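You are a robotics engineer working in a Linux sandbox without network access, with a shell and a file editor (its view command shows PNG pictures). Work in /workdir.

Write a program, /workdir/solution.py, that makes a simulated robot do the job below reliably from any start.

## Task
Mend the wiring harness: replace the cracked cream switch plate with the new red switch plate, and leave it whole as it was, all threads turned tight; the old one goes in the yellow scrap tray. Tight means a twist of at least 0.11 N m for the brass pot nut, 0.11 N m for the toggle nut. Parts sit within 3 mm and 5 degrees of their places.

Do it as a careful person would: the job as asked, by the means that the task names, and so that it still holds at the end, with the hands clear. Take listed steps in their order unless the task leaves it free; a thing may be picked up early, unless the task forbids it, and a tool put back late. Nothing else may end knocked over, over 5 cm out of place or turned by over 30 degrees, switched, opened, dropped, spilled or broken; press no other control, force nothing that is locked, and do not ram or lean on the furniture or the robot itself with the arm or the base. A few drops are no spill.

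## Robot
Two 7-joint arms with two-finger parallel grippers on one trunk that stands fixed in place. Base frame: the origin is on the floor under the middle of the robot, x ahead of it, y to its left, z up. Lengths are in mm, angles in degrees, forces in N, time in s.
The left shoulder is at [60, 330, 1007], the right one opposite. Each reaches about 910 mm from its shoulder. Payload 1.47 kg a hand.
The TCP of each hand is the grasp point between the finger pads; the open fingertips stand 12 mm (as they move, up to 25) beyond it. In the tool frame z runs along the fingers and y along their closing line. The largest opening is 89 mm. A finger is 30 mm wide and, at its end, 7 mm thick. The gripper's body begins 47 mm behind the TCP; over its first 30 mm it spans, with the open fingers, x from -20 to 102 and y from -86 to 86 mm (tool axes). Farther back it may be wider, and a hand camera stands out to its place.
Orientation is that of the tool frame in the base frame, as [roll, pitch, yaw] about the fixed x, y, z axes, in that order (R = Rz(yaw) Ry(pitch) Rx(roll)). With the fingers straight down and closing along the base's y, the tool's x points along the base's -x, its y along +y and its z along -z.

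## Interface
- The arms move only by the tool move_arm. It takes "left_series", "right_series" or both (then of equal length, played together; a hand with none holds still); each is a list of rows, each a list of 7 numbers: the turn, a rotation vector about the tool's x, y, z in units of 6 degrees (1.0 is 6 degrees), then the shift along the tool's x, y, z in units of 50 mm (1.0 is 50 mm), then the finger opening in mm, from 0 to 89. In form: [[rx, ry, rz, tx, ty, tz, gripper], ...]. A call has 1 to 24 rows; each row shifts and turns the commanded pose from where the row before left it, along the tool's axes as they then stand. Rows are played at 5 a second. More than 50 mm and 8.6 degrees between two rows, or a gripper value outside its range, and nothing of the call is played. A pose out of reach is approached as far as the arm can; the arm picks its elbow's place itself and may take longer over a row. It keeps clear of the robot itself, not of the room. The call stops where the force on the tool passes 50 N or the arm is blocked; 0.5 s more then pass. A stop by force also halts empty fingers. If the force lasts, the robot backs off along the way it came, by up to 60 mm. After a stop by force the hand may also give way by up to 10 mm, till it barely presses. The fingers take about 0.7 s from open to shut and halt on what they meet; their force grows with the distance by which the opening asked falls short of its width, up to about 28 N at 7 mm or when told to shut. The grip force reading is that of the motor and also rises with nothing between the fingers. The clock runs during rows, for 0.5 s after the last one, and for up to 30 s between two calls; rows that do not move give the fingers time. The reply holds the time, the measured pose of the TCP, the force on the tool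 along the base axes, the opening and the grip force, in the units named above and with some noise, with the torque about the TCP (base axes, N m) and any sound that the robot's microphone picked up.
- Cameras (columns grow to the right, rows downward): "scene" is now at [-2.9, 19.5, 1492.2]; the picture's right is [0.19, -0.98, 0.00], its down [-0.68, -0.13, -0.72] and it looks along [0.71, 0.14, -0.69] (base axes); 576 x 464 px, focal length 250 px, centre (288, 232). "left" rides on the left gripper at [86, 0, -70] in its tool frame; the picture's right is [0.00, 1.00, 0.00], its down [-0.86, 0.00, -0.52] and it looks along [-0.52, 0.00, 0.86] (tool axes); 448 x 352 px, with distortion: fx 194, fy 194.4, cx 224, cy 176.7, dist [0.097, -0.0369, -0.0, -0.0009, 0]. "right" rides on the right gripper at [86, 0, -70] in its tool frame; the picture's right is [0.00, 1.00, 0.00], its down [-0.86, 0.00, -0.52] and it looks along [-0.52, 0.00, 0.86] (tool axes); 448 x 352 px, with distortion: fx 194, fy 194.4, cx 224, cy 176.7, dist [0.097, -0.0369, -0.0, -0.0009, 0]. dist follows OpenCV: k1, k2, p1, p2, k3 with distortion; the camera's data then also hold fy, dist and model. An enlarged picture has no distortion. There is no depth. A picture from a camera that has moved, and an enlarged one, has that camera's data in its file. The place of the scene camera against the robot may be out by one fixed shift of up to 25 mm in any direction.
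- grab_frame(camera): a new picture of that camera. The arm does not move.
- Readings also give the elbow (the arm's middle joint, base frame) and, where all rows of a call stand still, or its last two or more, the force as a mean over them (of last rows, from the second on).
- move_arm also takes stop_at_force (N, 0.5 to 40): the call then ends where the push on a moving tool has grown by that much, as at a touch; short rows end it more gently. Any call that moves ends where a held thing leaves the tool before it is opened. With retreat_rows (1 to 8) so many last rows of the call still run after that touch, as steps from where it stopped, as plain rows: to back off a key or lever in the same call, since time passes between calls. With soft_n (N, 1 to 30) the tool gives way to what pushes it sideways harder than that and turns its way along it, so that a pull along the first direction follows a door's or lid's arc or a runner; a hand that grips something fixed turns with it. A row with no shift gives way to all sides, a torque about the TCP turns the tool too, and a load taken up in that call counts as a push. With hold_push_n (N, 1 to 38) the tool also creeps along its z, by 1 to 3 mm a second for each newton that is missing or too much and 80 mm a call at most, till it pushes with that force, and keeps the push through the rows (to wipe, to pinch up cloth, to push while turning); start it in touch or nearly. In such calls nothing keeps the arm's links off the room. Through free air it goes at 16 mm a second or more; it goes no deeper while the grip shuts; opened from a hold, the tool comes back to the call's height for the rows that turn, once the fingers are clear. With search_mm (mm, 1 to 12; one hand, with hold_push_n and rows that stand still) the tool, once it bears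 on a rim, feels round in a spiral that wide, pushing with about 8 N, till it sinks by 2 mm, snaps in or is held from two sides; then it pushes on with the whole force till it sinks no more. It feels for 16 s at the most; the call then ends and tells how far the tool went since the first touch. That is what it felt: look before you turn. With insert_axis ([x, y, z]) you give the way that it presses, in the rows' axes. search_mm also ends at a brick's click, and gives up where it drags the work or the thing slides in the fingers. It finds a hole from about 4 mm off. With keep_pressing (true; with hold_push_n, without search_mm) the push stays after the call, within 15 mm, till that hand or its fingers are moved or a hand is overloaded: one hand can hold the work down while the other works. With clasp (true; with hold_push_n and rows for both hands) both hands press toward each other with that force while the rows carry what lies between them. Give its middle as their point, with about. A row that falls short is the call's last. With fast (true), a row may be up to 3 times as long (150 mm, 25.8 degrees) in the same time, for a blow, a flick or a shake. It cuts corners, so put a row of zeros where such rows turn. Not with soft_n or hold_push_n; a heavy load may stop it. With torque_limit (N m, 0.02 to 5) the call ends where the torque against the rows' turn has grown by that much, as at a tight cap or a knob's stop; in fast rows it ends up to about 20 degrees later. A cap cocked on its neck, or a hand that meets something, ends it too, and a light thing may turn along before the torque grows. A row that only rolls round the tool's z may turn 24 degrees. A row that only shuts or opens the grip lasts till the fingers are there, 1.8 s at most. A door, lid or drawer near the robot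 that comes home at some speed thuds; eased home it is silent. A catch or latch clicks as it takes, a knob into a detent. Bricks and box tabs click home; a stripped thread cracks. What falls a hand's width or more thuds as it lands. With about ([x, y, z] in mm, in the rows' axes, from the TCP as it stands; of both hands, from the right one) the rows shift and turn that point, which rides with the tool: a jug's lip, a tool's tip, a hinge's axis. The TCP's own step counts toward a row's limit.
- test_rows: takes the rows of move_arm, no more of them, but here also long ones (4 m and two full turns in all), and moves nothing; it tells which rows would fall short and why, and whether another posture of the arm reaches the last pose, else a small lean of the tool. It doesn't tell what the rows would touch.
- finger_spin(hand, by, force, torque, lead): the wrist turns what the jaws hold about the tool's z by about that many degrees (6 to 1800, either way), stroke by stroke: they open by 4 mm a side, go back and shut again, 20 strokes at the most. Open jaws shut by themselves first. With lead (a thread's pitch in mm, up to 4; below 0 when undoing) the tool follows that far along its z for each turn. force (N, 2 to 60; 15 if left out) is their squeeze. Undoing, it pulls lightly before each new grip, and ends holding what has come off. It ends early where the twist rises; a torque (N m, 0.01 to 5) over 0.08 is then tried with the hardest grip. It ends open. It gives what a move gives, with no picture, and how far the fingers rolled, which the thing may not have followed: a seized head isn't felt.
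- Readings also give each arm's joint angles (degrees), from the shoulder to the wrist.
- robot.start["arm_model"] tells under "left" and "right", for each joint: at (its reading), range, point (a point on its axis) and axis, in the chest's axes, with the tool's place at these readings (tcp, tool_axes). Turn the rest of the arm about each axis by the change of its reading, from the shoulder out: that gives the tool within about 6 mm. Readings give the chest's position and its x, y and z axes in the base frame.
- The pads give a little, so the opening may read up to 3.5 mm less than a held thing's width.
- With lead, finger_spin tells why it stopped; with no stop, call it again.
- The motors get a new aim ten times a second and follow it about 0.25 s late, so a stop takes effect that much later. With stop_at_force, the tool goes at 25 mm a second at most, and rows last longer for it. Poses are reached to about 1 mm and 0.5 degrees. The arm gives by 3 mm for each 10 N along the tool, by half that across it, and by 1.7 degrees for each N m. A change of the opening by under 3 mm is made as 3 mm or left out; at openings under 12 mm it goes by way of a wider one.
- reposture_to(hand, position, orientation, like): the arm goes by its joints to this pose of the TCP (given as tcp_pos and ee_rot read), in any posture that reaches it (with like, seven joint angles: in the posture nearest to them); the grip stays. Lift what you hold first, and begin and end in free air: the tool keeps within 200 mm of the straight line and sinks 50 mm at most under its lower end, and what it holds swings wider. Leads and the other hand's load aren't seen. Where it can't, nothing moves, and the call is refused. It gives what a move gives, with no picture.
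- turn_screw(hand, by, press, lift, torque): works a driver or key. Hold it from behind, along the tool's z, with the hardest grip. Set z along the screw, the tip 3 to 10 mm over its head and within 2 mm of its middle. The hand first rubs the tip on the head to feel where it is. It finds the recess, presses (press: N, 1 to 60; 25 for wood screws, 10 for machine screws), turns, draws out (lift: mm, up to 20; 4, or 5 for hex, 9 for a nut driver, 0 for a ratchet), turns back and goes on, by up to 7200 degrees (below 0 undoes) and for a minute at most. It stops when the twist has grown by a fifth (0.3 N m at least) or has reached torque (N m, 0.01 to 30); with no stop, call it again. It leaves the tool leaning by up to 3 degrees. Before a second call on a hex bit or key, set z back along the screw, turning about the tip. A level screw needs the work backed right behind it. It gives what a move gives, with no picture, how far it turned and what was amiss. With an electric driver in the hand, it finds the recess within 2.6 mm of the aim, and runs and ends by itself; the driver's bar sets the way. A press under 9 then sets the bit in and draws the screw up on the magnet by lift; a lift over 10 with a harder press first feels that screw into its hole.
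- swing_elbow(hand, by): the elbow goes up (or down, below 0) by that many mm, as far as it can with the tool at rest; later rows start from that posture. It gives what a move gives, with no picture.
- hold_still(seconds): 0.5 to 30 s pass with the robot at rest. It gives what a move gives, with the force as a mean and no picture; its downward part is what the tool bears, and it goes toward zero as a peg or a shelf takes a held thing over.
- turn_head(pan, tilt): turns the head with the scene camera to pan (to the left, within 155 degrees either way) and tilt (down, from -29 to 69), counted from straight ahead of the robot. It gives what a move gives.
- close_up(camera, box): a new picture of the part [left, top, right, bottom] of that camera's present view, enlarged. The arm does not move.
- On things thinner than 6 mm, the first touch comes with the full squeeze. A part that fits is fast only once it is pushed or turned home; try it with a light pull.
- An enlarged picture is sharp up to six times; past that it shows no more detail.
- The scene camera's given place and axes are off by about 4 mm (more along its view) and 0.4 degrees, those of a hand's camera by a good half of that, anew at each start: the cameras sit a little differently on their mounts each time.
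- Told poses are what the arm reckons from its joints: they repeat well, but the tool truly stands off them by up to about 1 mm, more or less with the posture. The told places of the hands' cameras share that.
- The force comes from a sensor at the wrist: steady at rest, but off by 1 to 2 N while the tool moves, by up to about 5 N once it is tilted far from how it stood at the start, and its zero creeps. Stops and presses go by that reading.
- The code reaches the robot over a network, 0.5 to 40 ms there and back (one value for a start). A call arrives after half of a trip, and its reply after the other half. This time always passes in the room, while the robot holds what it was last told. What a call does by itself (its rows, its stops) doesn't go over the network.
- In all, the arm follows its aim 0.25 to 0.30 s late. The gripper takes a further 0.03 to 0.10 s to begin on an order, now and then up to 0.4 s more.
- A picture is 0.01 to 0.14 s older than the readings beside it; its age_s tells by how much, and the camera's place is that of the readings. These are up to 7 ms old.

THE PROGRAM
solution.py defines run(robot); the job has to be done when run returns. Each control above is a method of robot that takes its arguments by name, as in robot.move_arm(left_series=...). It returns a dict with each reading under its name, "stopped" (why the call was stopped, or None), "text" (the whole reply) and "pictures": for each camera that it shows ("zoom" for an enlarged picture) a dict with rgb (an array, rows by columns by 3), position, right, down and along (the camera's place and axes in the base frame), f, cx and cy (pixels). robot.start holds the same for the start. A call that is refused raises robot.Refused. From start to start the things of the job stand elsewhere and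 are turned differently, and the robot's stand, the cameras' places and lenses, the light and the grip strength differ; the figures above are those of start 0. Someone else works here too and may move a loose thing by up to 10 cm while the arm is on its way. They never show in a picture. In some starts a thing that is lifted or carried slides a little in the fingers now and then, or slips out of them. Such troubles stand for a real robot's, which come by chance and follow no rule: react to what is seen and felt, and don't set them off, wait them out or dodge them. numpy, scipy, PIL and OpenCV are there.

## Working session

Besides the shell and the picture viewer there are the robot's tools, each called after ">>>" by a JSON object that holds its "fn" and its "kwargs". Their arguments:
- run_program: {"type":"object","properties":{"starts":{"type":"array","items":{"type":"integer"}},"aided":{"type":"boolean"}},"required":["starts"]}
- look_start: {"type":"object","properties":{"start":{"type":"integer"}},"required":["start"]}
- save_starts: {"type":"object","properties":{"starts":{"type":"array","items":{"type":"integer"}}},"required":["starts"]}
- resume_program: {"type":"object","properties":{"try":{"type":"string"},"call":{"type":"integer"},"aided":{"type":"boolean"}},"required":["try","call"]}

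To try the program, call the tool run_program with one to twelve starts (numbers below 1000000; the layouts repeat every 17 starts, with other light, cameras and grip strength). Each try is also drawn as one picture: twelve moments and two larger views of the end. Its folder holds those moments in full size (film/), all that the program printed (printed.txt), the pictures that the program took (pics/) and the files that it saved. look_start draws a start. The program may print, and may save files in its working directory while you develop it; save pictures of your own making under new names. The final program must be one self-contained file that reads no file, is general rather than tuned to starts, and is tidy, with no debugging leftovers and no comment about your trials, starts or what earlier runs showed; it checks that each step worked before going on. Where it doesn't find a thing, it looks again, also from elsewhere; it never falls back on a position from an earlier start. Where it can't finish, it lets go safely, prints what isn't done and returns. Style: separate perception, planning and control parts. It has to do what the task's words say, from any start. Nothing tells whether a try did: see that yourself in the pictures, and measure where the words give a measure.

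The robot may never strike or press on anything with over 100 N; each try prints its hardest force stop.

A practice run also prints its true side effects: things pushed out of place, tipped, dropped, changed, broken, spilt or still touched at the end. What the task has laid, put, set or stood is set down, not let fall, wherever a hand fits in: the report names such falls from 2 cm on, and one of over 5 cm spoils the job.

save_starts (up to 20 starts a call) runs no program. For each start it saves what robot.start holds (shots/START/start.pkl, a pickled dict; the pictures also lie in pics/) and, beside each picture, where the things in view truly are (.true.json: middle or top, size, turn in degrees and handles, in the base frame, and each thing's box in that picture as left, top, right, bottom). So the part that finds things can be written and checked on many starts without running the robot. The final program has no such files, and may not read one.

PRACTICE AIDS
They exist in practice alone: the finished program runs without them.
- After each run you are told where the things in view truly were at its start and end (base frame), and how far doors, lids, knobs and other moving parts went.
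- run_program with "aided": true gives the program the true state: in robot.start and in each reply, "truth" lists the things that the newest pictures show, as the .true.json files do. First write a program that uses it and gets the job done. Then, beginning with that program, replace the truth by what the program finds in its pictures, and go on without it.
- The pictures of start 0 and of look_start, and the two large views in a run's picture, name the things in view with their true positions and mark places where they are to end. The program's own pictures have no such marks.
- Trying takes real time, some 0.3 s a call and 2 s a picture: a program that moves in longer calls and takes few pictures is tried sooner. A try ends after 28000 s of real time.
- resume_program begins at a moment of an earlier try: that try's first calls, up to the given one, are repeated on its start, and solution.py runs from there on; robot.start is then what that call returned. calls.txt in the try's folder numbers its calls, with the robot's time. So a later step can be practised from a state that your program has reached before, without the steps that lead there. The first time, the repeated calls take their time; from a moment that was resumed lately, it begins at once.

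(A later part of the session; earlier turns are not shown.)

```bash
cd /workdir; sed -n 1,320p src/42_job.py
```

```text
# ======================================================================================================
# Planning: the steps of the job
# ======================================================================================================

class Worker:
    """Moves the hand in use about the bench, looks at things with it, and keeps the layout up to date."""

    def __init__(self, robot):
        self.robot, self.layout = robot, Layout()
        self.hands = {side: Hand(robot, side) for side in SHOULDERS}
        self.hand = None
        self.load = None                    # the thing in the fingers
        self.grip = self.first_grip = None  # its pose in the tool frame: as last seen, and as it was taken
        self.lean = 0.0                     # of the tool, for setting it down
        self.felt_height = None             # of the fitted plate
        self.scene_error = np.zeros(3)

    # --- moving ---

    def stand_by(self, hand):
        """Takes a hand out of the other's way and out of the head's view."""
        if hand.aim[2] < 1090.0:
            self.clear_height(hand)
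            hand.travel(within_reach(hand.side, at(hand.aim, 1100.0), hand.aim_axes))
        hand.travel([280.0, SHOULDERS[hand.side][1] * 1.03, 1200.0], downward(HEADING[hand.side]))

    def use(self, side):
        if self.hand is not self.hands[side]:
            if self.hand:
                self.stand_by(self.hand)
            self.hand = self.hands[side]
        if not self.hand.camera.calibrated:
            self.calibrate()

    def clear_height(self, hand):
        if hand.aim[2] < self.layout.hover - 1.0:
            hand.rise(min(hand.aim[2] + 30.0, self.layout.hover), step=10.0)
            hand.travel(within_reach(hand.side, at(hand.aim, self.layout.hover), hand.aim_axes, 3.0))

    def go(self, position, axes, opening=None, exact=False):
        """Goes up to a safe height, across, and carefully down to a pose."""
        hand = self.hand
        if np.linalg.norm((position - hand.aim)[:2]) > 25.0 or np.linalg.norm(turn_vector(axes.T @ hand.aim_axes)) > 15:
            self.clear_height(hand)
            above = at(position, max(position[2], self.layout.hover))
            hand.travel(within_reach(hand.side, above, axes, 3.0), axes, opening)
        if position[2] < min(hand.aim[2], self.layout.hover) - 3.0:
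            if opening is not None and abs(opening - hand.aim_opening) > 1.0:
                hand.set_fingers(opening)
            if hand.move(position, axes, step=5.0, stop_at_force=5.0):
                raise Fault("something is in the way")
        if exact or opening is not None and abs(opening - hand.aim_opening) > 1.0 or hand.misses(position, axes, 1.5, 1):
            hand.travel(position, axes, opening, exact=exact)

    def go_near(self, position, axes, opening=None):
        self.go(within_reach(self.hand.side, position, axes, 5.0), axes, opening)

    def tool_for(self, pose):
        """The tool's pose that brings the load to a pose."""
        return pose.carrying(self.grip.inverse())

    def let_go(self, extra=9.0):
        """Opens the fingers where the load is."""
        load, self.load = self.load, None
        load.pose = self.hand.pose.carrying(self.grip)
        self.hand.set_fingers(load.width + extra)

    # --- looking ---

    def look(self, points, at_load=False):
        """A picture from the hand in use. On request it also measures how the load lies in the fingers."""
        hand, load = self.hand, self.load
        if at_load:
            points = np.vstack([points, surroundings(load.shape, hand.pose.carrying(self.grip), 6.0)])
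        view = hand.camera.look(hand.pose, hand.opening, points)
        if at_load:
            match = held_pose(view, load.shape, self.first_grip, isinstance(load, Part))
            if match.quality < 0.5:
                raise Fault(f"the {load.name} is not seen in the fingers")
            self.grip = match.pose
        if load:
            view.hide(load.shape.placed(view.tool.carrying(self.grip)))
        return view

    def survey(self):
        """Maps the bench with the head's camera, from other angles too if a thing is not found."""
        layout = self.layout
        for hand in self.hands.values():
            self.stand_by(hand)
        for pan, tilt, box in ((0, 45, [144, 90, 504, 380]), (8, 40, [130, 100, 530, 422]), (-8, 50, [40, 20, 540, 423])):
            self.robot.turn_head(pan=pan, tilt=tilt)
            bench = BenchMap(View(self.robot.close_up(camera="scene", box=box)["pictures"]["zoom"]))
            found = {"holder": bench.holder(layout.holder_outline), "tray": bench.tray(), "new plate": bench.new_plate()}
            if all(found.values()):
                break
        return bench, {name: Pose(pose.pos - self.scene_error, pose.axes) for name, pose in found.items() if pose}

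    def find_again(self, name, height):
        """Where the head's camera sees a thing that is no longer where it was."""
        found = self.survey()[1]
        if name not in found:
            raise Fault(f"the {name} is not to be seen")
        return Pose(at(found[name].pos, self.layout.bench + height), found[name].axes)

    def get_bearings(self):
        """Finds everything roughly with the head, then the holder exactly with a hand."""
        layout = self.layout
        bench, found = self.survey()
        if len(found) < 3:
            raise Fault("the holder, the tray and the new plate are not all to be seen")
        layout.holder = found["holder"]
        self.use(layout.side_for(layout.holder.pos))
        self.scene_error = found["holder"].pos - layout.holder.pos
        layout.tray = Pose(at(found["tray"].pos - self.scene_error, layout.bench), found["tray"].axes)
        layout.new_plate.pose = Pose(at(found["new plate"].pos - self.scene_error, layout.bench + REST_HEIGHT),
                                     found["new plate"].axes)
        seen_height = layout.bench + self.scene_error[2]
        layout.spots = bench.view.at_height(bench.points.reshape(-1, 3), seen_height) - self.scene_error
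        layout.room, layout.covered = bench.floor_plan(found["holder"])
        board = bench.peg_board()
        if board:
            self.find_peg_board(Pose(at(board.pos - self.scene_error, layout.bench + BOARD_HEIGHT), board.axes))

    def find_peg_board(self, rough):
        """Its pegs are in the way of the fingers, and look like parts."""
        layout = self.layout
        self.go_near(at(rough.pos, layout.hover + 25.0), downward(HEADING[self.hand.side]), WIDE_OPEN)
        match = find_oblong(self.look(surroundings(BOARD, rough, 12.0)), BOARD, PEGS, [rough], 12.0, [3, 3, 0, 0, 0, 2])
        layout.board = match.pose if match.quality > 0.5 else None

    def view_holder(self, axes, reach):
        layout = self.layout
        self.go_near(layout.holder.pos + 86.0 * UP, axes, None if self.load else WIDE_OPEN)
        view = self.look(surroundings(BASE + PLATE, layout.holder, reach))
        poses = [layout.holder.turned(yaw) for yaw in ((0,) if reach < 15 else (0, -4, 4))]
        leeway = [3, 3, 0 if self.hand.camera.calibrated else 6, 0, 0, 2]
        return view, find_oblong(view, layout.holder_outline, layout.posts_shape(), poses, reach, leeway)

    def find_holder(self):
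        layout = self.layout
        for reach, afresh in ((12.0, False), (48.0, False), (48.0, True)):
            if afresh:
                layout.holder = self.find_again("holder", PLATE_HEIGHT)
            view, match = self.view_holder(layout.along_holder(self.hand.side), reach)
            if match.quality > 0.7:
                layout.holder = match.pose
                return view
        raise Fault("the holder is not to be seen")

    def calibrate(self):
        """Measures how the camera sits on the hand: sideways by a half turn over the holder, in height by a touch."""
        layout, hand = self.layout, self.hand
        self.find_holder()
        sightings = [self.view_holder(layout.along_holder(hand.side) @ yawed(roll), 14.0) for roll in (180.0, 0.0)]
        if min(match.quality for _, match in sightings) < 0.7:
            raise Fault("the holder is not seen well")
        layout.holder = hand.camera.calibrate([(view, match.pose) for view, match in sightings],
                                              layout.holder_outline + layout.posts_shape())
        if self.felt_height is None:
            top = layout.seat(layout.knobs[1]) + KNOB.height * UP
            self.go(top + (tip_length(0.0) + 14.0) * UP, hand.aim_axes, 0.0)
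            if not hand.descend(hand.aim[2] - 26.0, slow=26.0):
                raise Fault("the knob is not where it was seen")
            self.felt_height = hand.tip[2] - KNOB.seat - KNOB.height
            hand.rise(hand.aim[2] + 9.0)
        hand.camera.correct_height(layout.holder.pos[2], self.felt_height)
        layout.holder = Pose(at(layout.holder.pos, self.felt_height), layout.holder.axes)

    def sight_post(self, post, opening=None):
        """Looks at a post from close by, with the load if there is one, and corrects the holder's place."""
        layout = self.layout
        for again in (False, True):
            if again:
                self.find_holder()
            axes, mark = layout.along_holder(self.hand.side), layout.mark_of(post)
            self.go_near(at(layout.holder.place(post.frame.pos) - 10.0 * axes[:, 0], layout.hover), axes, opening)
            view = self.look(surroundings(mark, layout.holder, 9.0), at_load=bool(self.load))
            match = search(view, mark, [layout.holder], 4.0, 0.6, [1, 1, 0, 0, 0, 0])
            if match.quality > 0.55:
                layout.holder = match.pose
                return
        raise Fault("the post is not to be seen")

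    def sight_holder_past_plate(self):
        """Corrects the holder's place from beside it, keeping the plate in the fingers level."""
        layout, shape = self.layout, BASE + self.layout.posts_shape()
        for reach, height, afresh in ((5.0, 10.0, False), (48.0, 50.0, False), (48.0, 50.0, True)):
            if afresh:
                layout.holder = self.find_again("holder", PLATE_HEIGHT)
            tool, across = self.tool_for(layout.holder), layout.holder.axes[:, 1]
            aside = across * np.sign(across @ (SHOULDERS[self.hand.side] - tool.pos))
            self.go_near(at(tool.pos + 42.0 * aside - 55.0 * tool.axes[:, 2], layout.hover + height), tool.axes)
            view = self.look(surroundings(BASE + PLATE, layout.holder, reach), at_load=True)
            poses = [layout.holder.turned(yaw) for yaw in ((0,) if reach < 15 else (0, -4, 4))]
            match = search(view, shape, poses, reach, 1.0 if reach < 15 else 2.0, [1, 1, 0, 0, 0, 0.5])
            if match.quality > 0.5:
                layout.holder = match.pose
                return
        raise Fault("the holder is not seen beside the new plate")

    def sight_stems(self):
        """Corrects the holder's place by the two nearest stems, which stand through the plate in the fingers."""
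        layout, hand = self.layout, self.hand
        eye = layout.holder.local(hand.pose.place(hand.camera.mount.pos))
        stems = sum((post.stem.placed(post.frame) for post in POSTS if post.x * eye[0] >= 0), Shape())
        view = hand.camera.look(hand.pose, hand.opening, surroundings(stems, layout.holder, 8.0))
        match = search(view, stems, [layout.holder], 2.0, 0.4, [0.7, 0.7, 0, 0, 0, 0.3])
        if match.quality > 0.45:
            layout.holder = match.pose

    def sight_part(self, part):
        """Looks from close above whether a loose part lies upright where it is thought to, and corrects its place."""
        layout, position = self.layout, part.pose.pos
        self.use(layout.side_for(position, layout.seat(part)))
        near_holder = np.all(np.abs(layout.holder.local(position)[:2]) < [135.0, 90.0])
        axes = downward(heading_of(layout.way_round(self.hand.side, part).axes))
        self.go_near(at(position, layout.hover if near_holder else position[2] + 60.0), axes, part.width + 10.0)
        view = self.look(surroundings(part.shape, part.pose, 14.0))
        match = search(view, part.kind.face, [Pose(position)], 12.0, 1.0, [2, 2, 2, 0, 0, 0])
        seen = match.quality > 0.68 and layout.may_lie_at(part, match.pose.pos)
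        if seen:
            part.pose = match.pose
        return seen

    def sweep_for(self, part):
        """Looks in wider and wider rings round a part's last place. Yields the lines of sight to its look-alikes."""
        layout, kind = self.layout, part.kind
        tiles = sorted(itertools.product((0, -150, 150), (0, -130, 130, -260, 260)), key=np.linalg.norm)
        for tile, turned in [(tiles[0], turned) for turned in (0, 90, -90)] + [(tile, 0) for tile in tiles[1:]]:
            middle = at(part.pose.pos[:2] + tile, layout.bench + kind.height / 2)
            self.use(layout.side_for(middle))
            axes = downward(HEADING[self.hand.side] + turned)
            self.go_near(at(middle - 55.0 * axes[:, 0], layout.hover + 25.0), axes, WIDE_OPEN)
            view = self.look(surroundings(part.shape, Pose(middle), 85.0))
            view.hide(layout.pegs, margin=1.5)
            poses = [pose for height in (3.0, 36.0) for pose in kind.poses_about(middle + height * UP)]
            lines = [layout.places_in_line(view, kind.middle(match.pose))
                     for match in look_alikes(view, part.shape, poses, 90.0, 2.0) if match.quality > 0.45]
            yield from [line for line in lines if not layout.meets_other_part(part, line)][:2]

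    def examine(self, part, line):
        """Looks from two sides at something that lies on a line of sight, and matches a part to it."""
        layout, views, middle = self.layout, [], line.mean(axis=0)
        self.use(layout.side_for(middle, layout.seat(part)))
        for heading in layout.view_headings(self.hand.side, middle):
            self.go_near(at(middle, layout.hover), downward(heading), WIDE_OPEN)
            views.append(self.look(np.vstack([surroundings(part.shape, Pose(end), 12.0) for end in line[[0, -1]]])))
            views[-1].hide(layout.pegs, margin=1.5)
        return locate_part(views, part.kind, line, part.pose.axes[:, 2])

    def find_part(self, part):
        """Finds a loose part where it was put, or else at any tilt round there. A fair match waits for a better one."""
        if not part.tumbled and part.upright and self.sight_part(part):
            return
        matches = []
        for count, line in enumerate(self.sweep_for(part)):
            match = self.examine(part, line)
            foot = part.kind.foot(match.pose)
            if self.layout.may_lie_at(part, foot):
                failures = sum(np.linalg.norm((tool.pos - foot)[:2]) < 18.0 for tool in part.blocked)
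                matches = ranked(matches + [Match(match.pose, match.quality - 0.015 * failures)])
            if matches and matches[0].quality > max(0.46, 0.62 - 0.05 * count):
                part.pose, part.tumbled = matches[0].pose, False
                return
        raise Fault(f"the {part.name} is not to be found")

    def find_plate(self, plate):
        """Finds a loose plate where it was last seen, or round there, or else with the head."""
        layout = self.layout
        for reach, spread, afresh in ((14.0, 4, False), (110.0, 40, False), (30.0, 8, True)):
            if afresh and plate is layout.new_plate:
                plate.pose = self.find_again("new plate", REST_HEIGHT)
            side = self.hand.side
            axes = downward(HEADING[side] + wrap(plate.pose.yaw - HEADING[side], 180.0))
            self.go_near(at(plate.pose.pos, layout.hover + (10.0 if reach < 50 else 60.0)), axes, WIDE_OPEN)
            view = self.look(surroundings(PLATE, plate.pose, reach))
            level = Pose(plate.pose.pos, yawed(plate.pose.yaw))
            poses = [level.turned(yaw) for yaw in range(-spread, spread + 1, 4)]
            match = find_oblong(view, PLATE, HOLES, poses, reach, [3, 3, 5, 0.5, 1, 2])
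            if match.quality > 0.65:
                plate.pose = match.pose
                return
        raise Fault(f"the {plate.name} is not to be found")

    def find_tray(self, axes):
        layout = self.layout
        for reach, afresh in ((20.0, False), (20.0, True)):
            if afresh:
                layout.tray = self.find_again("tray", 0.0)
            self.go_near(at(layout.tray.pos, layout.hover + 15.0), axes)
            view = self.look(surroundings(TRAY, layout.tray, reach), at_load=bool(self.load))
            match = search(view, TRAY, [layout.tray.turned(yaw) for yaw in (0, -3, 3)], reach, 2.0, [3, 3, 0, 0, 0, 2])
            if match.quality > 0.55:
                layout.tray = match.pose
                return view
        raise Fault("the tray is not to be seen")


class Job(Worker):
    """The steps of the job. Each can be begun again from wherever a fault has left things."""

    TRIES = 7

    def __init__(self, robot):
        super().__init__(robot)
        self.faults = 0     # in the step at hand

    def steps(self):
        layout = self.layout
        steps = [("find the things", self.get_bearings, ())]
        steps += [(f"take off a {part.name}", self.take_off, (part,)) for part in layout.parts]
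        steps += [("lay the old plate in the tray", self.scrap_old_plate, ())]
        steps += [("fit the new plate", self.fit_new_plate, ())]
        steps += [(f"put back a {part.name}", self.put_back, (part,))
                  for part in layout.washers + layout.nuts + layout.knobs]
        return steps

    def run(self):
```

```bash
cd /workdir; sed -n 320,610p src/42_job.py
```

```text
    def run(self):
        steps = self.steps()
        while steps and self.attempt(*steps[0]):
            steps.pop(0)
        self.attempt("withdraw", self.withdraw, ())
        print("Not done: " + "; ".join(name for name, _, _ in steps) if steps else "Done.")

    def attempt(self, name, step, arguments):
        self.faults = 0
        while self.faults < self.TRIES:
            try:
                if self.faults:
                    self.regroup()
                step(*arguments)
                return True
            except Exception as fault:      # a refused picture or a failed computation is met like any fault
                print(f"{name}: {fault}")
                self.faults += 1
                if isinstance(fault, Slipped) and self.load:
                    self.load.pose, self.load.tumbled = self.hand.pose.carrying(self.grip), True
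                    self.load = None
        return False

    def regroup(self):
        """After a fault: frees the fingers unless they carry something, and goes up."""
        hand = self.hand
        if hand:
            if not self.load:
                hand.set_fingers(hand.opening + 8.0)
            self.clear_height(hand)

    def withdraw(self):
        if self.hand:
            self.regroup()
            if self.load:
                try:
                    self.set_aside()
                except Fault:
                    self.hand.descend(self.layout.bench)
                    self.let_go()
            self.stand_by(self.hand)

    # --- small parts ---

    def carry(self, load, grip):
        load.fitted, load.blocked = False, []
        self.load, self.grip, self.first_grip = load, grip, grip
        self.lean = max(round(lean_of(self.hand.aim_axes)), 0.0)

    def take_hold(self, part, pose):
        """Notes that the fingers have a part, which they have centred between them, and lifts it clear."""
        tool = self.hand.pose
        axes = pose.axes if pose.tilt > 10.0 else yawed(heading_of(tool.axes))
        middle = tool.place(tool.local(part.kind.middle(pose)) * [1, 0, 1])
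        self.carry(part, Pose(middle - part.kind.height / 2 * axes[:, 2], axes).seen_from(tool))
        self.hand.lift(min(self.hand.aim[2] + 30.0, self.layout.hover), force=8.0)

    def pick(self, part, pose, tool):
        """Takes a part by its sides, with the fingertips just over what it lies on."""
        hand = self.hand
        part.blocked.append(tool)
        self.go(at(tool.pos, min(hand.aim[2], tool.pos[2] + 37.0)), tool.axes, part.width + 10.0, exact=True)
        if hand.descend(tool.pos[2] - 3.5):
            higher = hand.pos[2] - tool.pos[2]
            if higher > max(2.8, 0.5 * part.kind.middle_height(pose.tilt)):
                raise Fault(f"the fingers do not get down round the {part.name}")
            pose = pose.raised(min(higher, 2.8))
            hand.rise(hand.aim[2] + 0.9)
        hand.grip(part.width)
        self.take_hold(part, pose)

    def pick_loose(self, part):
        """Takes a loose part upright. One that lies tilted or far off is first set down anew."""
        for _ in range(6):
            self.find_part(part)
            tool = self.layout.way_round(self.hand.side, part)
            self.pick(part, part.pose, tool)
            lean = round(lean_of(tool.axes))
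            if part.upright and not lean and abs(self.grip.pos[0]) < 9.0:
                return
            if lean == TIP_OVER_FROM:
                self.lean = TIP_OVER_TO
            self.set_aside()
        raise Fault(f"the {part.name} does not come to lie upright")

    def grip_knob(self, knob):
        hand, seat = self.hand, self.layout.seat(knob)
        hand.travel(at(seat, hand.aim[2]), exact=True)
        if hand.rise(seat[2] + 2.0 + tip_length(knob.width), step=4.0, stop_at_force=4.0):
            raise Fault("the fingers do not get down round the knob")
        hand.grip(knob.width)

    def pull_knob(self, knob):
        self.grip_knob(knob)
        self.hand.rise(self.hand.aim[2] + 6.0, step=3.0)
        self.take_hold(knob, Pose(self.layout.seat(knob) + 6.0 * UP))

    def take_off(self, part):
        layout = self.layout
        if part.fitted:
            self.use(layout.side_for(layout.seat(part)))
            self.sight_post(part.post, part.width + 10.0)
            if part.kind is KNOB:
                self.pull_knob(part)
            elif part.kind is WASHER:
                seat = Pose(layout.seat(part))
                self.pick(part, seat, Pose(seat.pos + tip_length(part.width + 10.0) * UP, self.hand.aim_axes))
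            else:
                NutDriver(self.hand, part.kind, layout.seat(part), -1).undo()
                self.take_hold(part, Pose(layout.thread_start(part)))
        elif self.load is not part:
            self.pick_loose(part)
        self.set_aside()
        if not self.sight_part(part):
            raise Fault(f"the {part.name} does not lie where it was put")

    def set_aside(self):
        """Sets the load down on a free spot of the bench."""
        layout, hand, load = self.layout, self.hand, self.load
        spot = layout.free_spot(hand.side, load)
        axes = layout.way_down(hand.side, load, spot, self.lean)
        corners = self.grip.place(load.shape.corners) @ axes.T
        fingertips = box((-15.0, 15.0), (0.0,), (tip_length(load.width),)) @ axes.T
        level = spot[2] - np.vstack([corners, fingertips])[:, 2].min()
        self.go(at(spot - corners.mean(axis=0), level + 25.0), axes)
        if not hand.descend(level - 4.0, slow=10.0) or hand.pos[2] > level + max(7.0, np.ptp(corners[:, 2]) - 2.0):
            layout.rule_out(spot, 15.0)
            raise Fault("the bench is not bare there")
        hand.rise(hand.aim[2] + 0.4)
        self.let_go()
        load.tumbled = load.pose.tilt > 40.0
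        load.pose = Pose(at(spot, layout.bench), load.pose.axes if load.tumbled else yawed(load.pose.yaw))
        hand.rise(hand.aim[2] + 30.0, step=10.0)

    def lower_to(self, pose):
        """Brings the load straight down to a pose over its post."""
        hand, tool = self.hand, self.tool_for(pose)
        hand.travel(at(tool.pos, hand.aim[2]), tool.axes, exact=True)
        if hand.descend(tool.pos[2], slow=0.0):
            raise Fault(f"the {self.load.name} does not pass over its post")

    def lower_onto_post(self, target, slack):
        """Lowers the load the last stretch to its target, feeling for the way where it stops on a rim.

        Returns how far above the target it stays.
        """
        hand, tool = self.hand, self.tool_for(target)
        hand.home_in(at(tool.pos, hand.pos[2]), tool.axes)
        hand.descend(tool.pos[2] - 2.5, slow=30.0)
        if hand.pos[2] - tool.pos[2] > slack:
            hand.feel_into_place(2.0 + self.faults % 2)
        return hand.pos[2] - tool.pos[2]

    def put_onto_post(self, part):
        layout, post = self.layout, part.post
        if self.load is not part:
            self.pick_loose(part)
        if layout.margin(self.hand.side, layout.seat(part)) < 3.0 or self.faults == 3:
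            self.set_aside()
            self.pick_loose(part)
        self.sight_post(post)
        if part.kind.pitch:
            target, entry, slack = layout.thread_start(part), 0.0, 3.0
        else:
            target, entry, slack = layout.seat(part), (post.top if part.kind is KNOB else post.thread_top), 4.5
            entry -= part.kind.seat
        target = Pose(target, yawed(heading_of(self.hand.aim_axes)))
        self.lower_to(target.raised(entry + 3.0))
        if self.lower_onto_post(target, slack) > slack:
            raise Fault(f"the {part.name} does not go onto its post")
        self.let_go()
        part.fitted = True

    def put_back(self, part):
        layout = self.layout
        if not part.fitted:
            self.put_onto_post(part)
        else:
            self.use(layout.side_for(layout.seat(part)))
            self.sight_post(part.post, part.width + 10.0)
        if part.kind is KNOB:
            self.press_knob(part)
        elif part.kind.pitch:
            driver = NutDriver(self.hand, part.kind, layout.seat(part), 1)
            driver.start()
            print(f"{part.name}: tight with {driver.run_down():.2f} N m")
        self.clear_height(self.hand)

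    def press_knob(self, knob):
        """Presses a knob home with the shut fingertips."""
        hand, top = self.hand, self.layout.seat(knob) + KNOB.height * UP
        self.clear_height(hand)
        self.go(at(top, self.layout.hover + 3.0), self.layout.along_holder(hand.side), exact=True)
        hand.set_fingers(0.0)
        level = top[2] + tip_length(0.0)
        if not hand.descend(level - 4.0, slow=14.0):
            knob.fitted = False
            raise Fault("the knob is not on its shaft")
        hand.sounds = ""
        for force in (20.0, 25.0, 30.0):
            hand.rise(level - force, step=0.1 + force / 24, stop_at_force=force)
            hand.set_pose(at(top, level + 4.0), hand.aim_axes)
            if "snap" in hand.sounds:
                return
        hand.rise(level + 8.0)
        hand.set_fingers(knob.width + 10.0)
        self.grip_knob(knob)
        if not hand.resists_pull():
            raise Fault("the knob does not snap home")
        hand.set_fingers(knob.width + 10.0)

    # --- plates ---

    def pick_plate(self, plate, targets):
        """Takes a plate by its long edges, in a way that also reaches one of the target poses."""
        layout = self.layout
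        if plate.fitted:
            self.find_holder()
            plate.pose = layout.holder
        else:
            self.find_plate(plate)
        side, grip = choose_plate_grip(plate.pose, targets, layout.hover, self.hand.side)
        self.use(side)
        hand, tool = self.hand, plate.pose.carrying(grip.inverse())
        self.go(tool.pos + 25.0 * UP, tool.axes, PLATE_WIDTH + 10.0)
        view = self.look(surroundings(PLATE, plate.pose, 6.0))
        shape, level = PLATE + (layout.posts_shape() if plate.fitted else HOLES), layout.lying_level(plate.pose)
        match = search(view, shape, [plate.pose, level], 6.0, 1.0, [2, 2, 1, 0.2, 0.3, 1])
        if match.quality < 0.55:
            raise Fault(f"the {plate.name} is no longer where it was")
        plate.pose = steadied(view, shape, match, level, is_round=False).pose
        tool = plate.pose.carrying(grip.inverse())
        hand.travel(at(tool.pos, hand.aim[2]), tool.axes, exact=True)
        if hand.descend(tool.pos[2], slow=9.0):
            if hand.pos[2] > tool.pos[2] + 6.0:
                raise Fault(f"the fingers do not get down round the {plate.name}")
            hand.rise(hand.aim[2] + 0.9)
        hand.grip(PLATE_WIDTH)
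        grip = plate.pose.seen_from(hand.pose)
        hand.lift(hand.aim[2] + 12.0, force=8.0)
        self.carry(plate, grip)
        hand.lift(layout.hover + 10.0, force=8.0)

    def scrap_old_plate(self):
        layout, plate = self.layout, self.layout.old_plate
        places = lambda: [layout.tray.raised(TRAY_FLOOR + PLATE_THICKNESS).turned(end) for end in (0, 180)]
        if self.load is not plate:
            self.pick_plate(plate, places())
        hand = self.hand
        best_tool = lambda: max(map(self.tool_for, places()), key=lambda tool: ease_of(hand.side, tool, layout.hover))
        self.find_tray(best_tool().axes)
        tool = best_tool()
        self.go(tool.pos + 40.0 * UP, tool.axes)
        if not hand.descend(tool.pos[2] - 3.0, slow=14.0) or hand.pos[2] > tool.pos[2] + 13.0:
            raise Fault("the old plate does not get down into the tray")
        hand.rise(hand.aim[2] + 0.4)
        self.let_go(8.0)
        plate.pose = Pose(at(plate.pose.pos, layout.bench + TRAY_FLOOR + PLATE_THICKNESS), plate.pose.axes)
        self.clear_height(hand)
        self.find_plate(plate)
        ends = layout.tray.local(plate.pose.place(PLATE.corners))
        if np.any(np.abs(ends).max(axis=0) > [104.0, 42.0, 16.0]):
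            raise Fault("the old plate does not lie in the tray")

    def fit_new_plate(self):
        layout, plate = self.layout, self.layout.new_plate
        if self.load is not plate:
            self.pick_plate(plate, [layout.holder])
        hand, entry = self.hand, MIDDLE_POT.thread_top + PLATE_THICKNESS
        self.sight_holder_past_plate()
        self.lower_to(layout.holder.raised(entry + 3.0))
        self.sight_stems()
        if self.lower_onto_post(layout.holder, slack=6.0) > entry - 1.5:
            raise Fault("the new plate does not go onto its posts")
        self.let_go(8.0)
        self.clear_height(hand)
        self.find_plate(plate)
        corners = layout.holder.local(plate.pose.place(PLATE.corners))
        if np.any(np.abs(corners).max(axis=0) > np.abs(PLATE.corners).max(axis=0) + 2.5):
            raise Fault("the new plate does not lie flat on the holder")
        plate.fitted = True


def run(robot):
    Job(robot).run()
```

```bash
cd /workdir; rm -rf /tmp/src_027; cp -r src /tmp/src_027; dev/build.sh final; wc solution.py; cat dev/hook.py dev/hook2.py; cat dev/inj.py; cat dev/lib.py dev/wide.py dev/loc.py
```

```text
 1848  9881 89335 solution.py

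import builtins,time,pickle,os
np.set_printoptions(precision=2,suppress=True,linewidth=200)
_log=open('log.txt','w')
def log(*a): builtins.print(*a,file=_log,flush=True)
def short(r,names=('knob','nut','washer','switch plate','holder','tray','rest','peg')):
    return ' '.join('%s%s/%d/%d'%(t['name'].split()[-2][:3]+t['name'].split()[-1][:3],[int(v) for v in t['centre']],t.get('yaw',0),t.get('tilt',0)) for t in r.get('truth',[]) if any(n in t['name'] for n in names) and 'centre' in t).replace(', ',',')
class Spy:
    def __init__(s,robot):
        s._r=robot;s.start=robot.start;s.Refused=robot.Refused;s.n=0;s.seen=set();s.last=robot.start;s.truth=robot.start.get('truth');s.side='right';s.k=0
    def __getattr__(s,name):
        f=getattr(s._r,name)
        def call(**kw):
            r=f(**kw);s.n+=1
            if 'truth' in r:s.truth=r['truth']
            if 'clock' in r:
                s.last=r
                h=kw.get('hand') or ('left' if 'left_series' in kw else 'right')
                o={k:v for k,v in kw.items() if 'series' not in k and k not in('hand','position','orientation','like','insert_axis')}
                n=len(kw.get(h+'_series',[]))
                log('%d %s%s %s t%.0f'%(s.n,h[0],n or ' '+name,o or '',r['clock']),r[h+'_tcp_pos'],r[h+'_ee_rot'],'j7',r[h+'_joint angles'][6],'F',r[h+'_force'],'Tz',r[h+'_wrist_torque'][2],'op',r[h+'_opening'],r[h+'_finger_force'])
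                for ln in r['text'].split('\n'):
                    if not ln.startswith(('clock','left_','right_','chest','head pan','left joints','right joints')): log('     >>',ln[:150].replace('the force on the tool changed by as much as was asked','touch').split('; the commanded')[0])
            for c,p in r.get('pictures',{}).items():
                s.k+=1
                h=kw.get('camera','scene')
                L=s.last
                pickle.dump(dict(p,camera=h,truth=r.get('truth'),call=s.n,**({'tcp':L[h+'_tcp_pos'],'rpy':L[h+'_ee_rot'],'op':L[h+'_opening']} if h!='scene' else {})),open('p%04d.pkl'%s.n,'wb'))
                log('%d pic %s'%(s.n,h))
            now=set(short(r).split())
            if now-s.seen: log('     TRUTH',' '.join(sorted(now-s.seen)))
            s.seen=now|{x for x in s.seen if x[:6] not in {y[:6] for y in now}} if now else s.seen
            return r
        return call
def thing(robot,name): return [t for t in robot.truth if t['name']==name]
def snap(a,P,width):
    d=a.axes.T@(np.array(P)-a.pos)-[86,0,-70];z=d@[-.515,0,.857]
    u,v=224+194*d[1]/z,176.7+194*(d@[-.857,0,-.515])/z
    w=min(448,max(75,width*194/z));h=w*352/448
    u=min(max(u,w/2),448-w/2);v=min(max(v,h/2),352-h/2)
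    return a.robot.close_up(camera=a.side,box=[u-w/2,v-h/2,u+w/2,v+h/2])
def guarded(f):
    def run(robot):
        import traceback
        try: return f(Spy(robot))
        except Exception as e:
            log(traceback.format_exc()); builtins.print('EXC',repr(e)[:200],traceback.extract_tb(e.__traceback__)[1].lineno)
    return run

# ---- dev instrumentation ----
def _wrap_vision():
    g=globals();depth=[0]
    def inst(name):
        f=g[name]
        def w(view,*a,**k):
            depth[0]+=1
            try: m=f(view,*a,**k)
            finally: depth[0]-=1
            if depth[0]==0:
                p=m.pose;tv=turn_vector(p.axes@yawed(-p.yaw)) if name!='held_pose' else turn_vector(downward(0)@p.axes)
                log('  SEE',sys._getframe(1).f_code.co_name,name,p.pos,'yaw %.1f'%p.yaw,tv,'q%.2f'%m.quality)
                sh=a[0]+a[1] if name=='find_oblong' else a[0]
                P=view.tool.carrying(p) if name=='held_pose' else p
                if not hasattr(view,'im'): view.im=np.ascontiguousarray(view.rgb[...,::-1].astype(np.uint8))
                _,px,_=view.edge_lines(sh,P,5)
                for q,s in zip(px,view.shows(px)):
                    if np.abs(q).max()<2000: cv2.circle(view.im,(int(q[0]*16),int(q[1]*16)),8,(0,255,0) if s else (255,0,255),-1,cv2.LINE_AA,4)
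                view.txt=getattr(view,'txt',0)+1
                cv2.putText(view.im,'%d %s q%.2f'%(SPY[0].n,sys._getframe(1).f_code.co_name,m.quality),(3,14*view.txt),0,0.45,(0,255,255),1)
                cv2.imwrite('v%04d.jpg'%SPY[0].n,view.im)
                pickle.dump(dict(eye=(view.eye.pos,view.eye.axes),tool=(view.tool.pos,view.tool.axes) if hasattr(view,'tool') else None,free=np.packbits(view.free)),open('e%04d.pkl'%SPY[0].n,'wb'))
            return m
        g[name]=w
    for n in ('search','find_oblong','held_pose'): inst(n)
import sys
SPY=[None]
_wrap_vision()
_lp=locate_part
def locate_part(views,kind,line,last):
    m=_lp(views,kind,line,last);foot=line[0];mid=m.pose.place(kind.height/2*UP)
    log('  LOC',SPY[0].n,kind.name,mid,'tilt %.0f dir %.0f q%.2f'%(m.pose.tilt,bearing(m.pose.axes[:,2]),m.quality))
    ims=[]
    for v in views:
        im=np.ascontiguousarray(v.rgb[...,::-1].astype(np.uint8))
        for q in v.edge_lines(kind.shape,m.pose,5)[1]: cv2.circle(im,(int(q[0]*16),int(q[1]*16)),8,(0,255,0),-1,cv2.LINE_AA,4)
        ims.append(im)
    im=np.hstack(ims);cv2.putText(im,'%d q%.2f t%.0f'%(SPY[0].n,m.quality,m.pose.tilt),(3,14),0,0.5,(0,255,255),1);cv2.imwrite('l%04d.jpg'%SPY[0].n,im)
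    pickle.dump(dict(views=[dict(rgb=v.rgb.astype(np.uint8),eye=(v.eye.pos,v.eye.axes),f=v.focal,c=v.centre,free=np.packbits(v.free)) for v in views],kind=kind.name,foot=foot,line=line,last=last,truth=SPY[0].truth),open('l%04d.pkl'%SPY[0].n,'wb'))
    return m
_la=look_alikes
def look_alikes(view,shape,poses,reach,step,**k):
    t=time.time();ms=_la(view,shape,poses,reach,step,**k)
    log('  ALIKE',SPY[0].n,'%.0fs'%(time.time()-t),' '.join('%s/%d/%.2f'%(m.pose.pos.astype(int),m.pose.tilt,m.quality) for m in ms[:6]))
    pickle.dump(dict(eye=(view.eye.pos,view.eye.axes),tool=None,free=np.packbits(view.free),mid=poses[0].pos),open('e%04d.pkl'%SPY[0].n,'wb'))
    return ms
_print=print
def print(*a):
    e=sys.exc_info()[1]
    if e is not None and not isinstance(e,Fault): import traceback;log(traceback.format_exc())
    log('PRINT',SPY[0].n,*a);_print(SPY[0].n,*a)
_attempt=Job.attempt
def attempt(self,name,step,args):
    log('STEP',SPY[0].n,name);return _attempt(self,name,step,args)
Job.attempt=attempt
_run=run
@guarded
def run(robot):
    SPY[0]=robot
    _run(robot);_print('clock',robot.last['clock'])

# ---- dev: deliberate drops, to practise the recovery ----
import random
def drop(job,part,rng):
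    L,h=job.layout,job.hand
    spot=L.free_spot(h.side,part); u=rng.choice([rng.uniform(0,1),rng.uniform(0.6,1.1)])
    p=L.holder.pos*(1-u)+spot*u+[rng.uniform(-10,25),0,0]
    p[0]=max(p[0],L.holder.pos[0]-15)
    lean=rng.choice(LEANS if part.kind is KNOB else [-20,0,0,20,35]); ax=downward(HEADING[h.side]+rng.uniform(-80,20),lean)
    z=L.hover+2 if u<0.75 else L.hover-rng.uniform(0,55)
    job.go_near(at(p,z),ax)
    part.pose,part.tumbled=h.pose.carrying(job.grip),True; job.load=None
    h.aim_opening=part.width+12; h.move(h.aim+[rng.uniform(-3,6),rng.uniform(-5,5),0],rest=4)
    job.clear_height(h)
    log('DROP',SPY[0].n,part.name,p,lean)
def mytruth(part,near):
    c=[t for t in SPY[0].truth if 'centre' in t and part.name.split()[-1] in t['name']]
    return min(c,key=lambda t:np.linalg.norm(np.array(t['centre'])-near),default=None)
def cycle(job,part,rng,state):
    if part in LOST or SPY[0].n>MAXN: return
    if job.faults>=4:
        print('LOST',part.name);LOST.append(part);return
    if not state.get('dropped'):
        if job.load is not part: job.pick_loose(part)
        drop(job,part,rng);state['dropped']=SPY[0].n
    job.pick_loose(part)
    job.look(surroundings(part.shape,job.hand.pose.carrying(job.grip),6),at_load=True)
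    t=mytruth(part,job.hand.pos);print('OK',part.name,SPY[0].n-state['dropped'],'calls; tilt',t and t['tilt'])
def steps(job):
    L=job.layout;rng=random.Random(str(job.robot.start['right_tcp_pos'])+SEED)
    S=[("find",job.get_bearings,())]
    for k in PARTS:
        part=L.parts[k]
        S+=[("take off",lambda part:SPY[0].n<MAXN and job.take_off(part),(part,))]
        S+=[("cycle",cycle,(job,part,rng,{})) for _ in range(CYCLES[part.kind.name.split()[-1]])]
        S+=[("aside",lambda:job.load and job.set_aside(),())]
    return S
Job.steps=steps
Job.TRIES=5;LOST=[]

_sf=Job.sweep_for
Job.sweep_for=lambda job,part:itertools.islice(_sf(job,part),8)
import pickle,glob,sys,json,time
for _f in sorted(glob.glob('/workdir/src/[012]*.py')): exec(open(_f).read())
np.set_printoptions(precision=2,suppress=True,linewidth=200)
def load(f):
    p=pickle.load(open(f,'rb'));v=View(p);v.p=p
    if 'tcp' in p: v.tool=Pose(np.array(p['tcp'],float),Rotation.from_euler('xyz',p['rpy'],degrees=True).as_matrix())
    return v
def draw(v,items,sc=2,text=''):
    im=cv2.resize(v.rgb[...,::-1].astype(np.uint8),None,fx=sc,fy=sc,interpolation=cv2.INTER_CUBIC)
    for shape,pose in items:
        _,px,_=v.edge_lines(shape,pose,5/sc+2)
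        for p,s in zip(px,v.shows(px)): cv2.circle(im,tuple(int(x) for x in np.clip(((p+.5)*sc-.5)*16,-1e5,1e5)),12,(0,255,0) if s else (255,0,255),-1,cv2.LINE_AA,4)
    cv2.putText(im,text,(3,14),0,0.45,(0,255,255),1)
    return im
def sheet(ims,cols,out='/tmp/m.png'):
    h=max(i.shape[0] for i in ims);w=max(i.shape[1] for i in ims);M=np.zeros(((len(ims)+cols-1)//cols*h,cols*w,3),np.uint8)
    for k,i in enumerate(ims): M[k//cols*h:k//cols*h+i.shape[0],k%cols*w:k%cols*w+i.shape[1]]=i
    cv2.imwrite(out,M)
HS={0:(590,-10),3:(590,-10),1:(440,-10),2:(540,-110),5:(540,-110),8:(540,-110),4:(490,-60),6:(640,-60),7:(490,-110),16:(490,-110),9:(640,-10),10:(540,-60),11:(590,-60),12:(540,-10),13:(440,-110),14:(590,-160),15:(490,40)}
def calib(vs,sh,H):
    ms=[fit(v,sh,best_of(scan(v,sh,[H],8,1)).pose,[3,3,3,.3,.3,1]).pose for v in vs]
    H0=Pose(np.mean([m.pos for m in ms],axis=0),ms[0].axes)
    H0=Pose(H0.pos,yawed(H0.yaw))
    s0=np.mean([v.tool.local(m.pos)-v.tool.local(H0.pos) for v,m in zip(vs,ms)],axis=0)*[1,1,0]
    def split(c): return H0.nudged([*c[:3],0,0,c[3]]),Pose(s0).nudged([c[4],c[5],0,*c[6:]])
    def poses(c):
        h,s=split(c);return [v.tool.carrying(s).carrying(h.seen_from(v.tool)) for v in vs]
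    c=align(vs,sh,poses,[3,3,3,1,3,3,.3,.3,.2],4)
    return split(c)
def corrected(v,shift):
    v.eye=v.tool.carrying(v.eye.seen_from(v.tool).seen_from(shift));return v
import re,os
def loadc(d,n):
    v=load('%s/p%04d.pkl'%(d,n));e=pickle.load(open('%s/e%04d.pkl'%(d,n),'rb'))
    v.eye=Pose(*e['eye'])
    if e['tool']: v.tool=Pose(*e['tool'])
    v.free=np.unpackbits(e['free'])[:v.free.size].reshape(v.free.shape)
    v.n=n;v.d=d
    return v
def sees(d,who):
    out=[];n=None
    for ln in open(d+'/log.txt'):
        m=re.match(r'(\d+) pic',ln)
        if m: n=int(m[1])
        m=re.match(r'  SEE (\w+) (\w+) \[([^\]]*)\] yaw (\S+) \[([^\]]*)\] q(\S+)',ln)
        if m and m[1]==who: out.append((n,np.array(m[3].split(),float),float(m[4]),float(m[6])))
    return out
def truth_near(v,p,r=12):
    c=[t for t in v.p['truth'] or [] if 'centre' in t and np.linalg.norm(np.array(t['centre'][:2])-p[:2])<r and any(k in t['name'] for k in('knob','nut','washer'))]
    return c
def fitc(v,c,r,z):
    x=np.array([c[0],c[1],r])
    for w in (5,4,2.5,2,2):
        a=np.linspace(0,2*np.pi,120,endpoint=False)
        f=lambda x:v.project(np.c_[x[0]+x[2]*np.cos(a),x[1]+x[2]*np.sin(a),np.full(120,z)])
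        px=f(x);t=unit(np.roll(px,-1,0)-np.roll(px,1,0));nm=t[:,::-1]*[1,-1]
        o=v.nearest_edges(px,nm,w);ok=np.isfinite(o)
        J=np.stack([((f(x+0.01*e)-px)*nm).sum(1)/.01 for e in np.eye(3)],1)
        s=np.zeros(3)
        for _ in range(5):
            W=1/(1+((o[ok]-J[ok]@s)/(0.4*w))**2)
            s=np.linalg.lstsq(J[ok]*W[:,None],o[ok]*W,rcond=None)[0]
        x=x+s
    return x
KINDS={k.name:k for k in (KNOB,WASHER,POT_NUT,TOGGLE_NUT)}
def loadl(f):
    d=pickle.load(open(f,'rb'));vs=[]
    for w in d['views']:
        v=View(dict(rgb=w['rgb'],position=w['eye'][0],right=w['eye'][1][:,0],down=w['eye'][1][:,1],along=w['eye'][1][:,2],f=w['f'],cx=w['c'][0]+.5,cy=w['c'][1]+.5))
        v.free=np.unpackbits(w['free'])[:v.free.size].reshape(v.free.shape);vs.append(v)
    kind=KINDS[d['kind']];key={'knob':'knob','washer':'washer','brass pot nut':'pot nut','toggle nut':'toggle nut'}[kind.name]
    T=[t for t in d['truth'] if 'centre' in t and key in t['name'] and np.linalg.norm((np.array(t['centre'])-d['foot'])[:2])<26]
    return vs,kind,d['foot'],(T[0] if T else None)
def crop(v,items,c,half=24,size=200,text=''):
    px=v.project(np.array(c,float));w=half/v.pixel_size(np.array(c,float));s=size/(2*w)
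    M=np.array([[s,0,size/2-s*px[0]],[0,s,size/2-s*px[1]]])
    im=cv2.warpAffine(v.rgb[...,::-1].astype(np.uint8),M,(size,size),flags=cv2.INTER_CUBIC)
    for sh,pose in items:
        for q in v.edge_lines(sh,pose,5/s)[1]:
            q=M@[*q,1];cv2.circle(im,(int(q[0]*16),int(q[1]*16)),8,(0,255,0),-1,cv2.LINE_AA,4)
    cv2.putText(im,text,(2,12),0,0.4,(0,0,255),1);return im
exec(open('/workdir/dev/lib.py').read())
exec(os.environ.get('X',''))
from multiprocessing import Pool
def one(a):
    d,n,name=a;kind=KINDS[name];key={'knob':'knob','washer':'washer','brass pot nut':'pot nut','toggle nut':'toggle nut'}[name]
    v=loadc(d,n);mid=pickle.load(open('%s/e%04d.pkl'%(d,n),'rb'))['mid']
    H=HS[int(d.split('start')[1])%17]
    T=[t for t in v.p['truth'] if 'centre' in t and key in t['name'] and np.abs(np.array(t['centre'][:2])-mid[:2]).max()<85 and not(abs(t['centre'][0]-H[0])<3 and t['centre'][2]>940 and t['tilt']<5) and v.shows(v.project(np.array(t['centre'])))]
    if not T: return None
    v.hide(PEGS.placed(Pose(np.array([H[0]+62,H[1]-178,908.]))),1.5)
    t=time.time();ms=look_alikes(v,kind.shape,[p for z in LEV for p in kind.poses_about(at(mid,900+z+kind.height/2))],90,STEP)
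    px=v.project(np.array(T[0]['centre']));s=v.pixel_size(np.array(T[0]['centre']))
    dist=[np.linalg.norm(v.project(m.pose.place(kind.height/2*UP))-px)*s for m in ms];k=int(np.argmin(dist))
    fit_=[m for m,dd in zip(ms,dist) if dd>12 and not(abs(m.pose.pos[0]-H[0])<25 and abs(m.pose.pos[1]-H[1]+27)<60)]
    return '%s:%d r%d d%.0f dz%.0f q%.2f/%.2f'%(d[-8:].replace('_start',''),n,k,dist[k],ms[k].pose.place(kind.height/2*UP)[2]-T[0]['centre'][2],ms[k].quality,max([m.quality for m in fit_],default=0)),time.time()-t
A=[]
for a in sys.argv[1:]:
  for d in sorted(glob.glob('/workdir/runs/%s*'%a)):
    name='knob';cnt=0
    for ln in open(d+'/log.txt'):
        if ln.startswith('DROP'): name=re.match(r'DROP \d+ ([a-z ]+) \[',ln)[1];cnt=0
        if ln.startswith('  ALIKE'):
            cnt+=1
            if cnt<=3: A.append((d,int(ln.split()[1]),name))
R=[r for r in Pool(2).map(one,A) if r]
print(' | '.join(r[0] for r in R),'\n%.1fs'%np.mean([r[1] for r in R]))
exec(open('/workdir/dev/lib.py').read())
exec(os.environ.get('X',''))
from multiprocessing import Pool
def one(f):
    vs,kind,foot,T=loadl(f)
    if not T and 'all' not in sys.argv: return None
    H=HS[int(f.split('start')[1].split('/')[0])%17]
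    for v in vs: v.hide(PEGS.placed(Pose(np.array([H[0]+62,H[1]-178,908.]))),1.5)
    t=time.time();ray=unit(np.array([.2,-.4,-1]));rs=np.random.RandomState(int(f[-8:-4]));m=locate_part(vs,kind,(T['centre']+rs.randn(3)*1.5+ray*rs.uniform(-20,20)) if T else foot+9*UP,ray,UP);mid=m.pose.place(kind.height/2*UP)
    tag=f.split('/')[-2][2:].replace('_start','/')+':'+f[-7:-4]
    err=np.linalg.norm(mid-T['centre']) if T else 99
    bad=T and (err>2.2 or abs(m.pose.tilt-(min(T['tilt'],180-T['tilt']) if kind.two_faced else T['tilt']))>8 or m.quality<0.6)
    c=T['centre'] if T else mid
    return tag,m.quality,err,m.pose.tilt,T and T['tilt'],bearing(m.pose.axes[:,2]),bad,time.time()-t,[crop(v,[(kind.shape,m.pose)],c,text='%s q%.2f t%.0f'%(tag,m.quality,m.pose.tilt)) for v in vs]
fs=sorted(f for a in sys.argv[1:] if a!='all' for f in glob.glob('/workdir/runs/%s*/l0*.pkl'%a))
R=[r for r in Pool(2).map(one,fs) if r]
print(' '.join('%s q%.2f d%.0f|'%(r[0],r[1],r[5]) for r in R if not r[6] and r[4] is not None))
print('false',np.sort([r[1] for r in R if r[4] is None])[::-1][:20])
for r in R:
    if r[6]: print('BAD %s q%.2f err%.1f tilt%.0f/%d dir%.0f'%r[:6])
print(len(R),'cases; %.1fs'%np.mean([r[7] for r in R]))
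ims=[i for r in R if r[6] for i in r[8]][:48]
if ims: sheet(ims,8)
```

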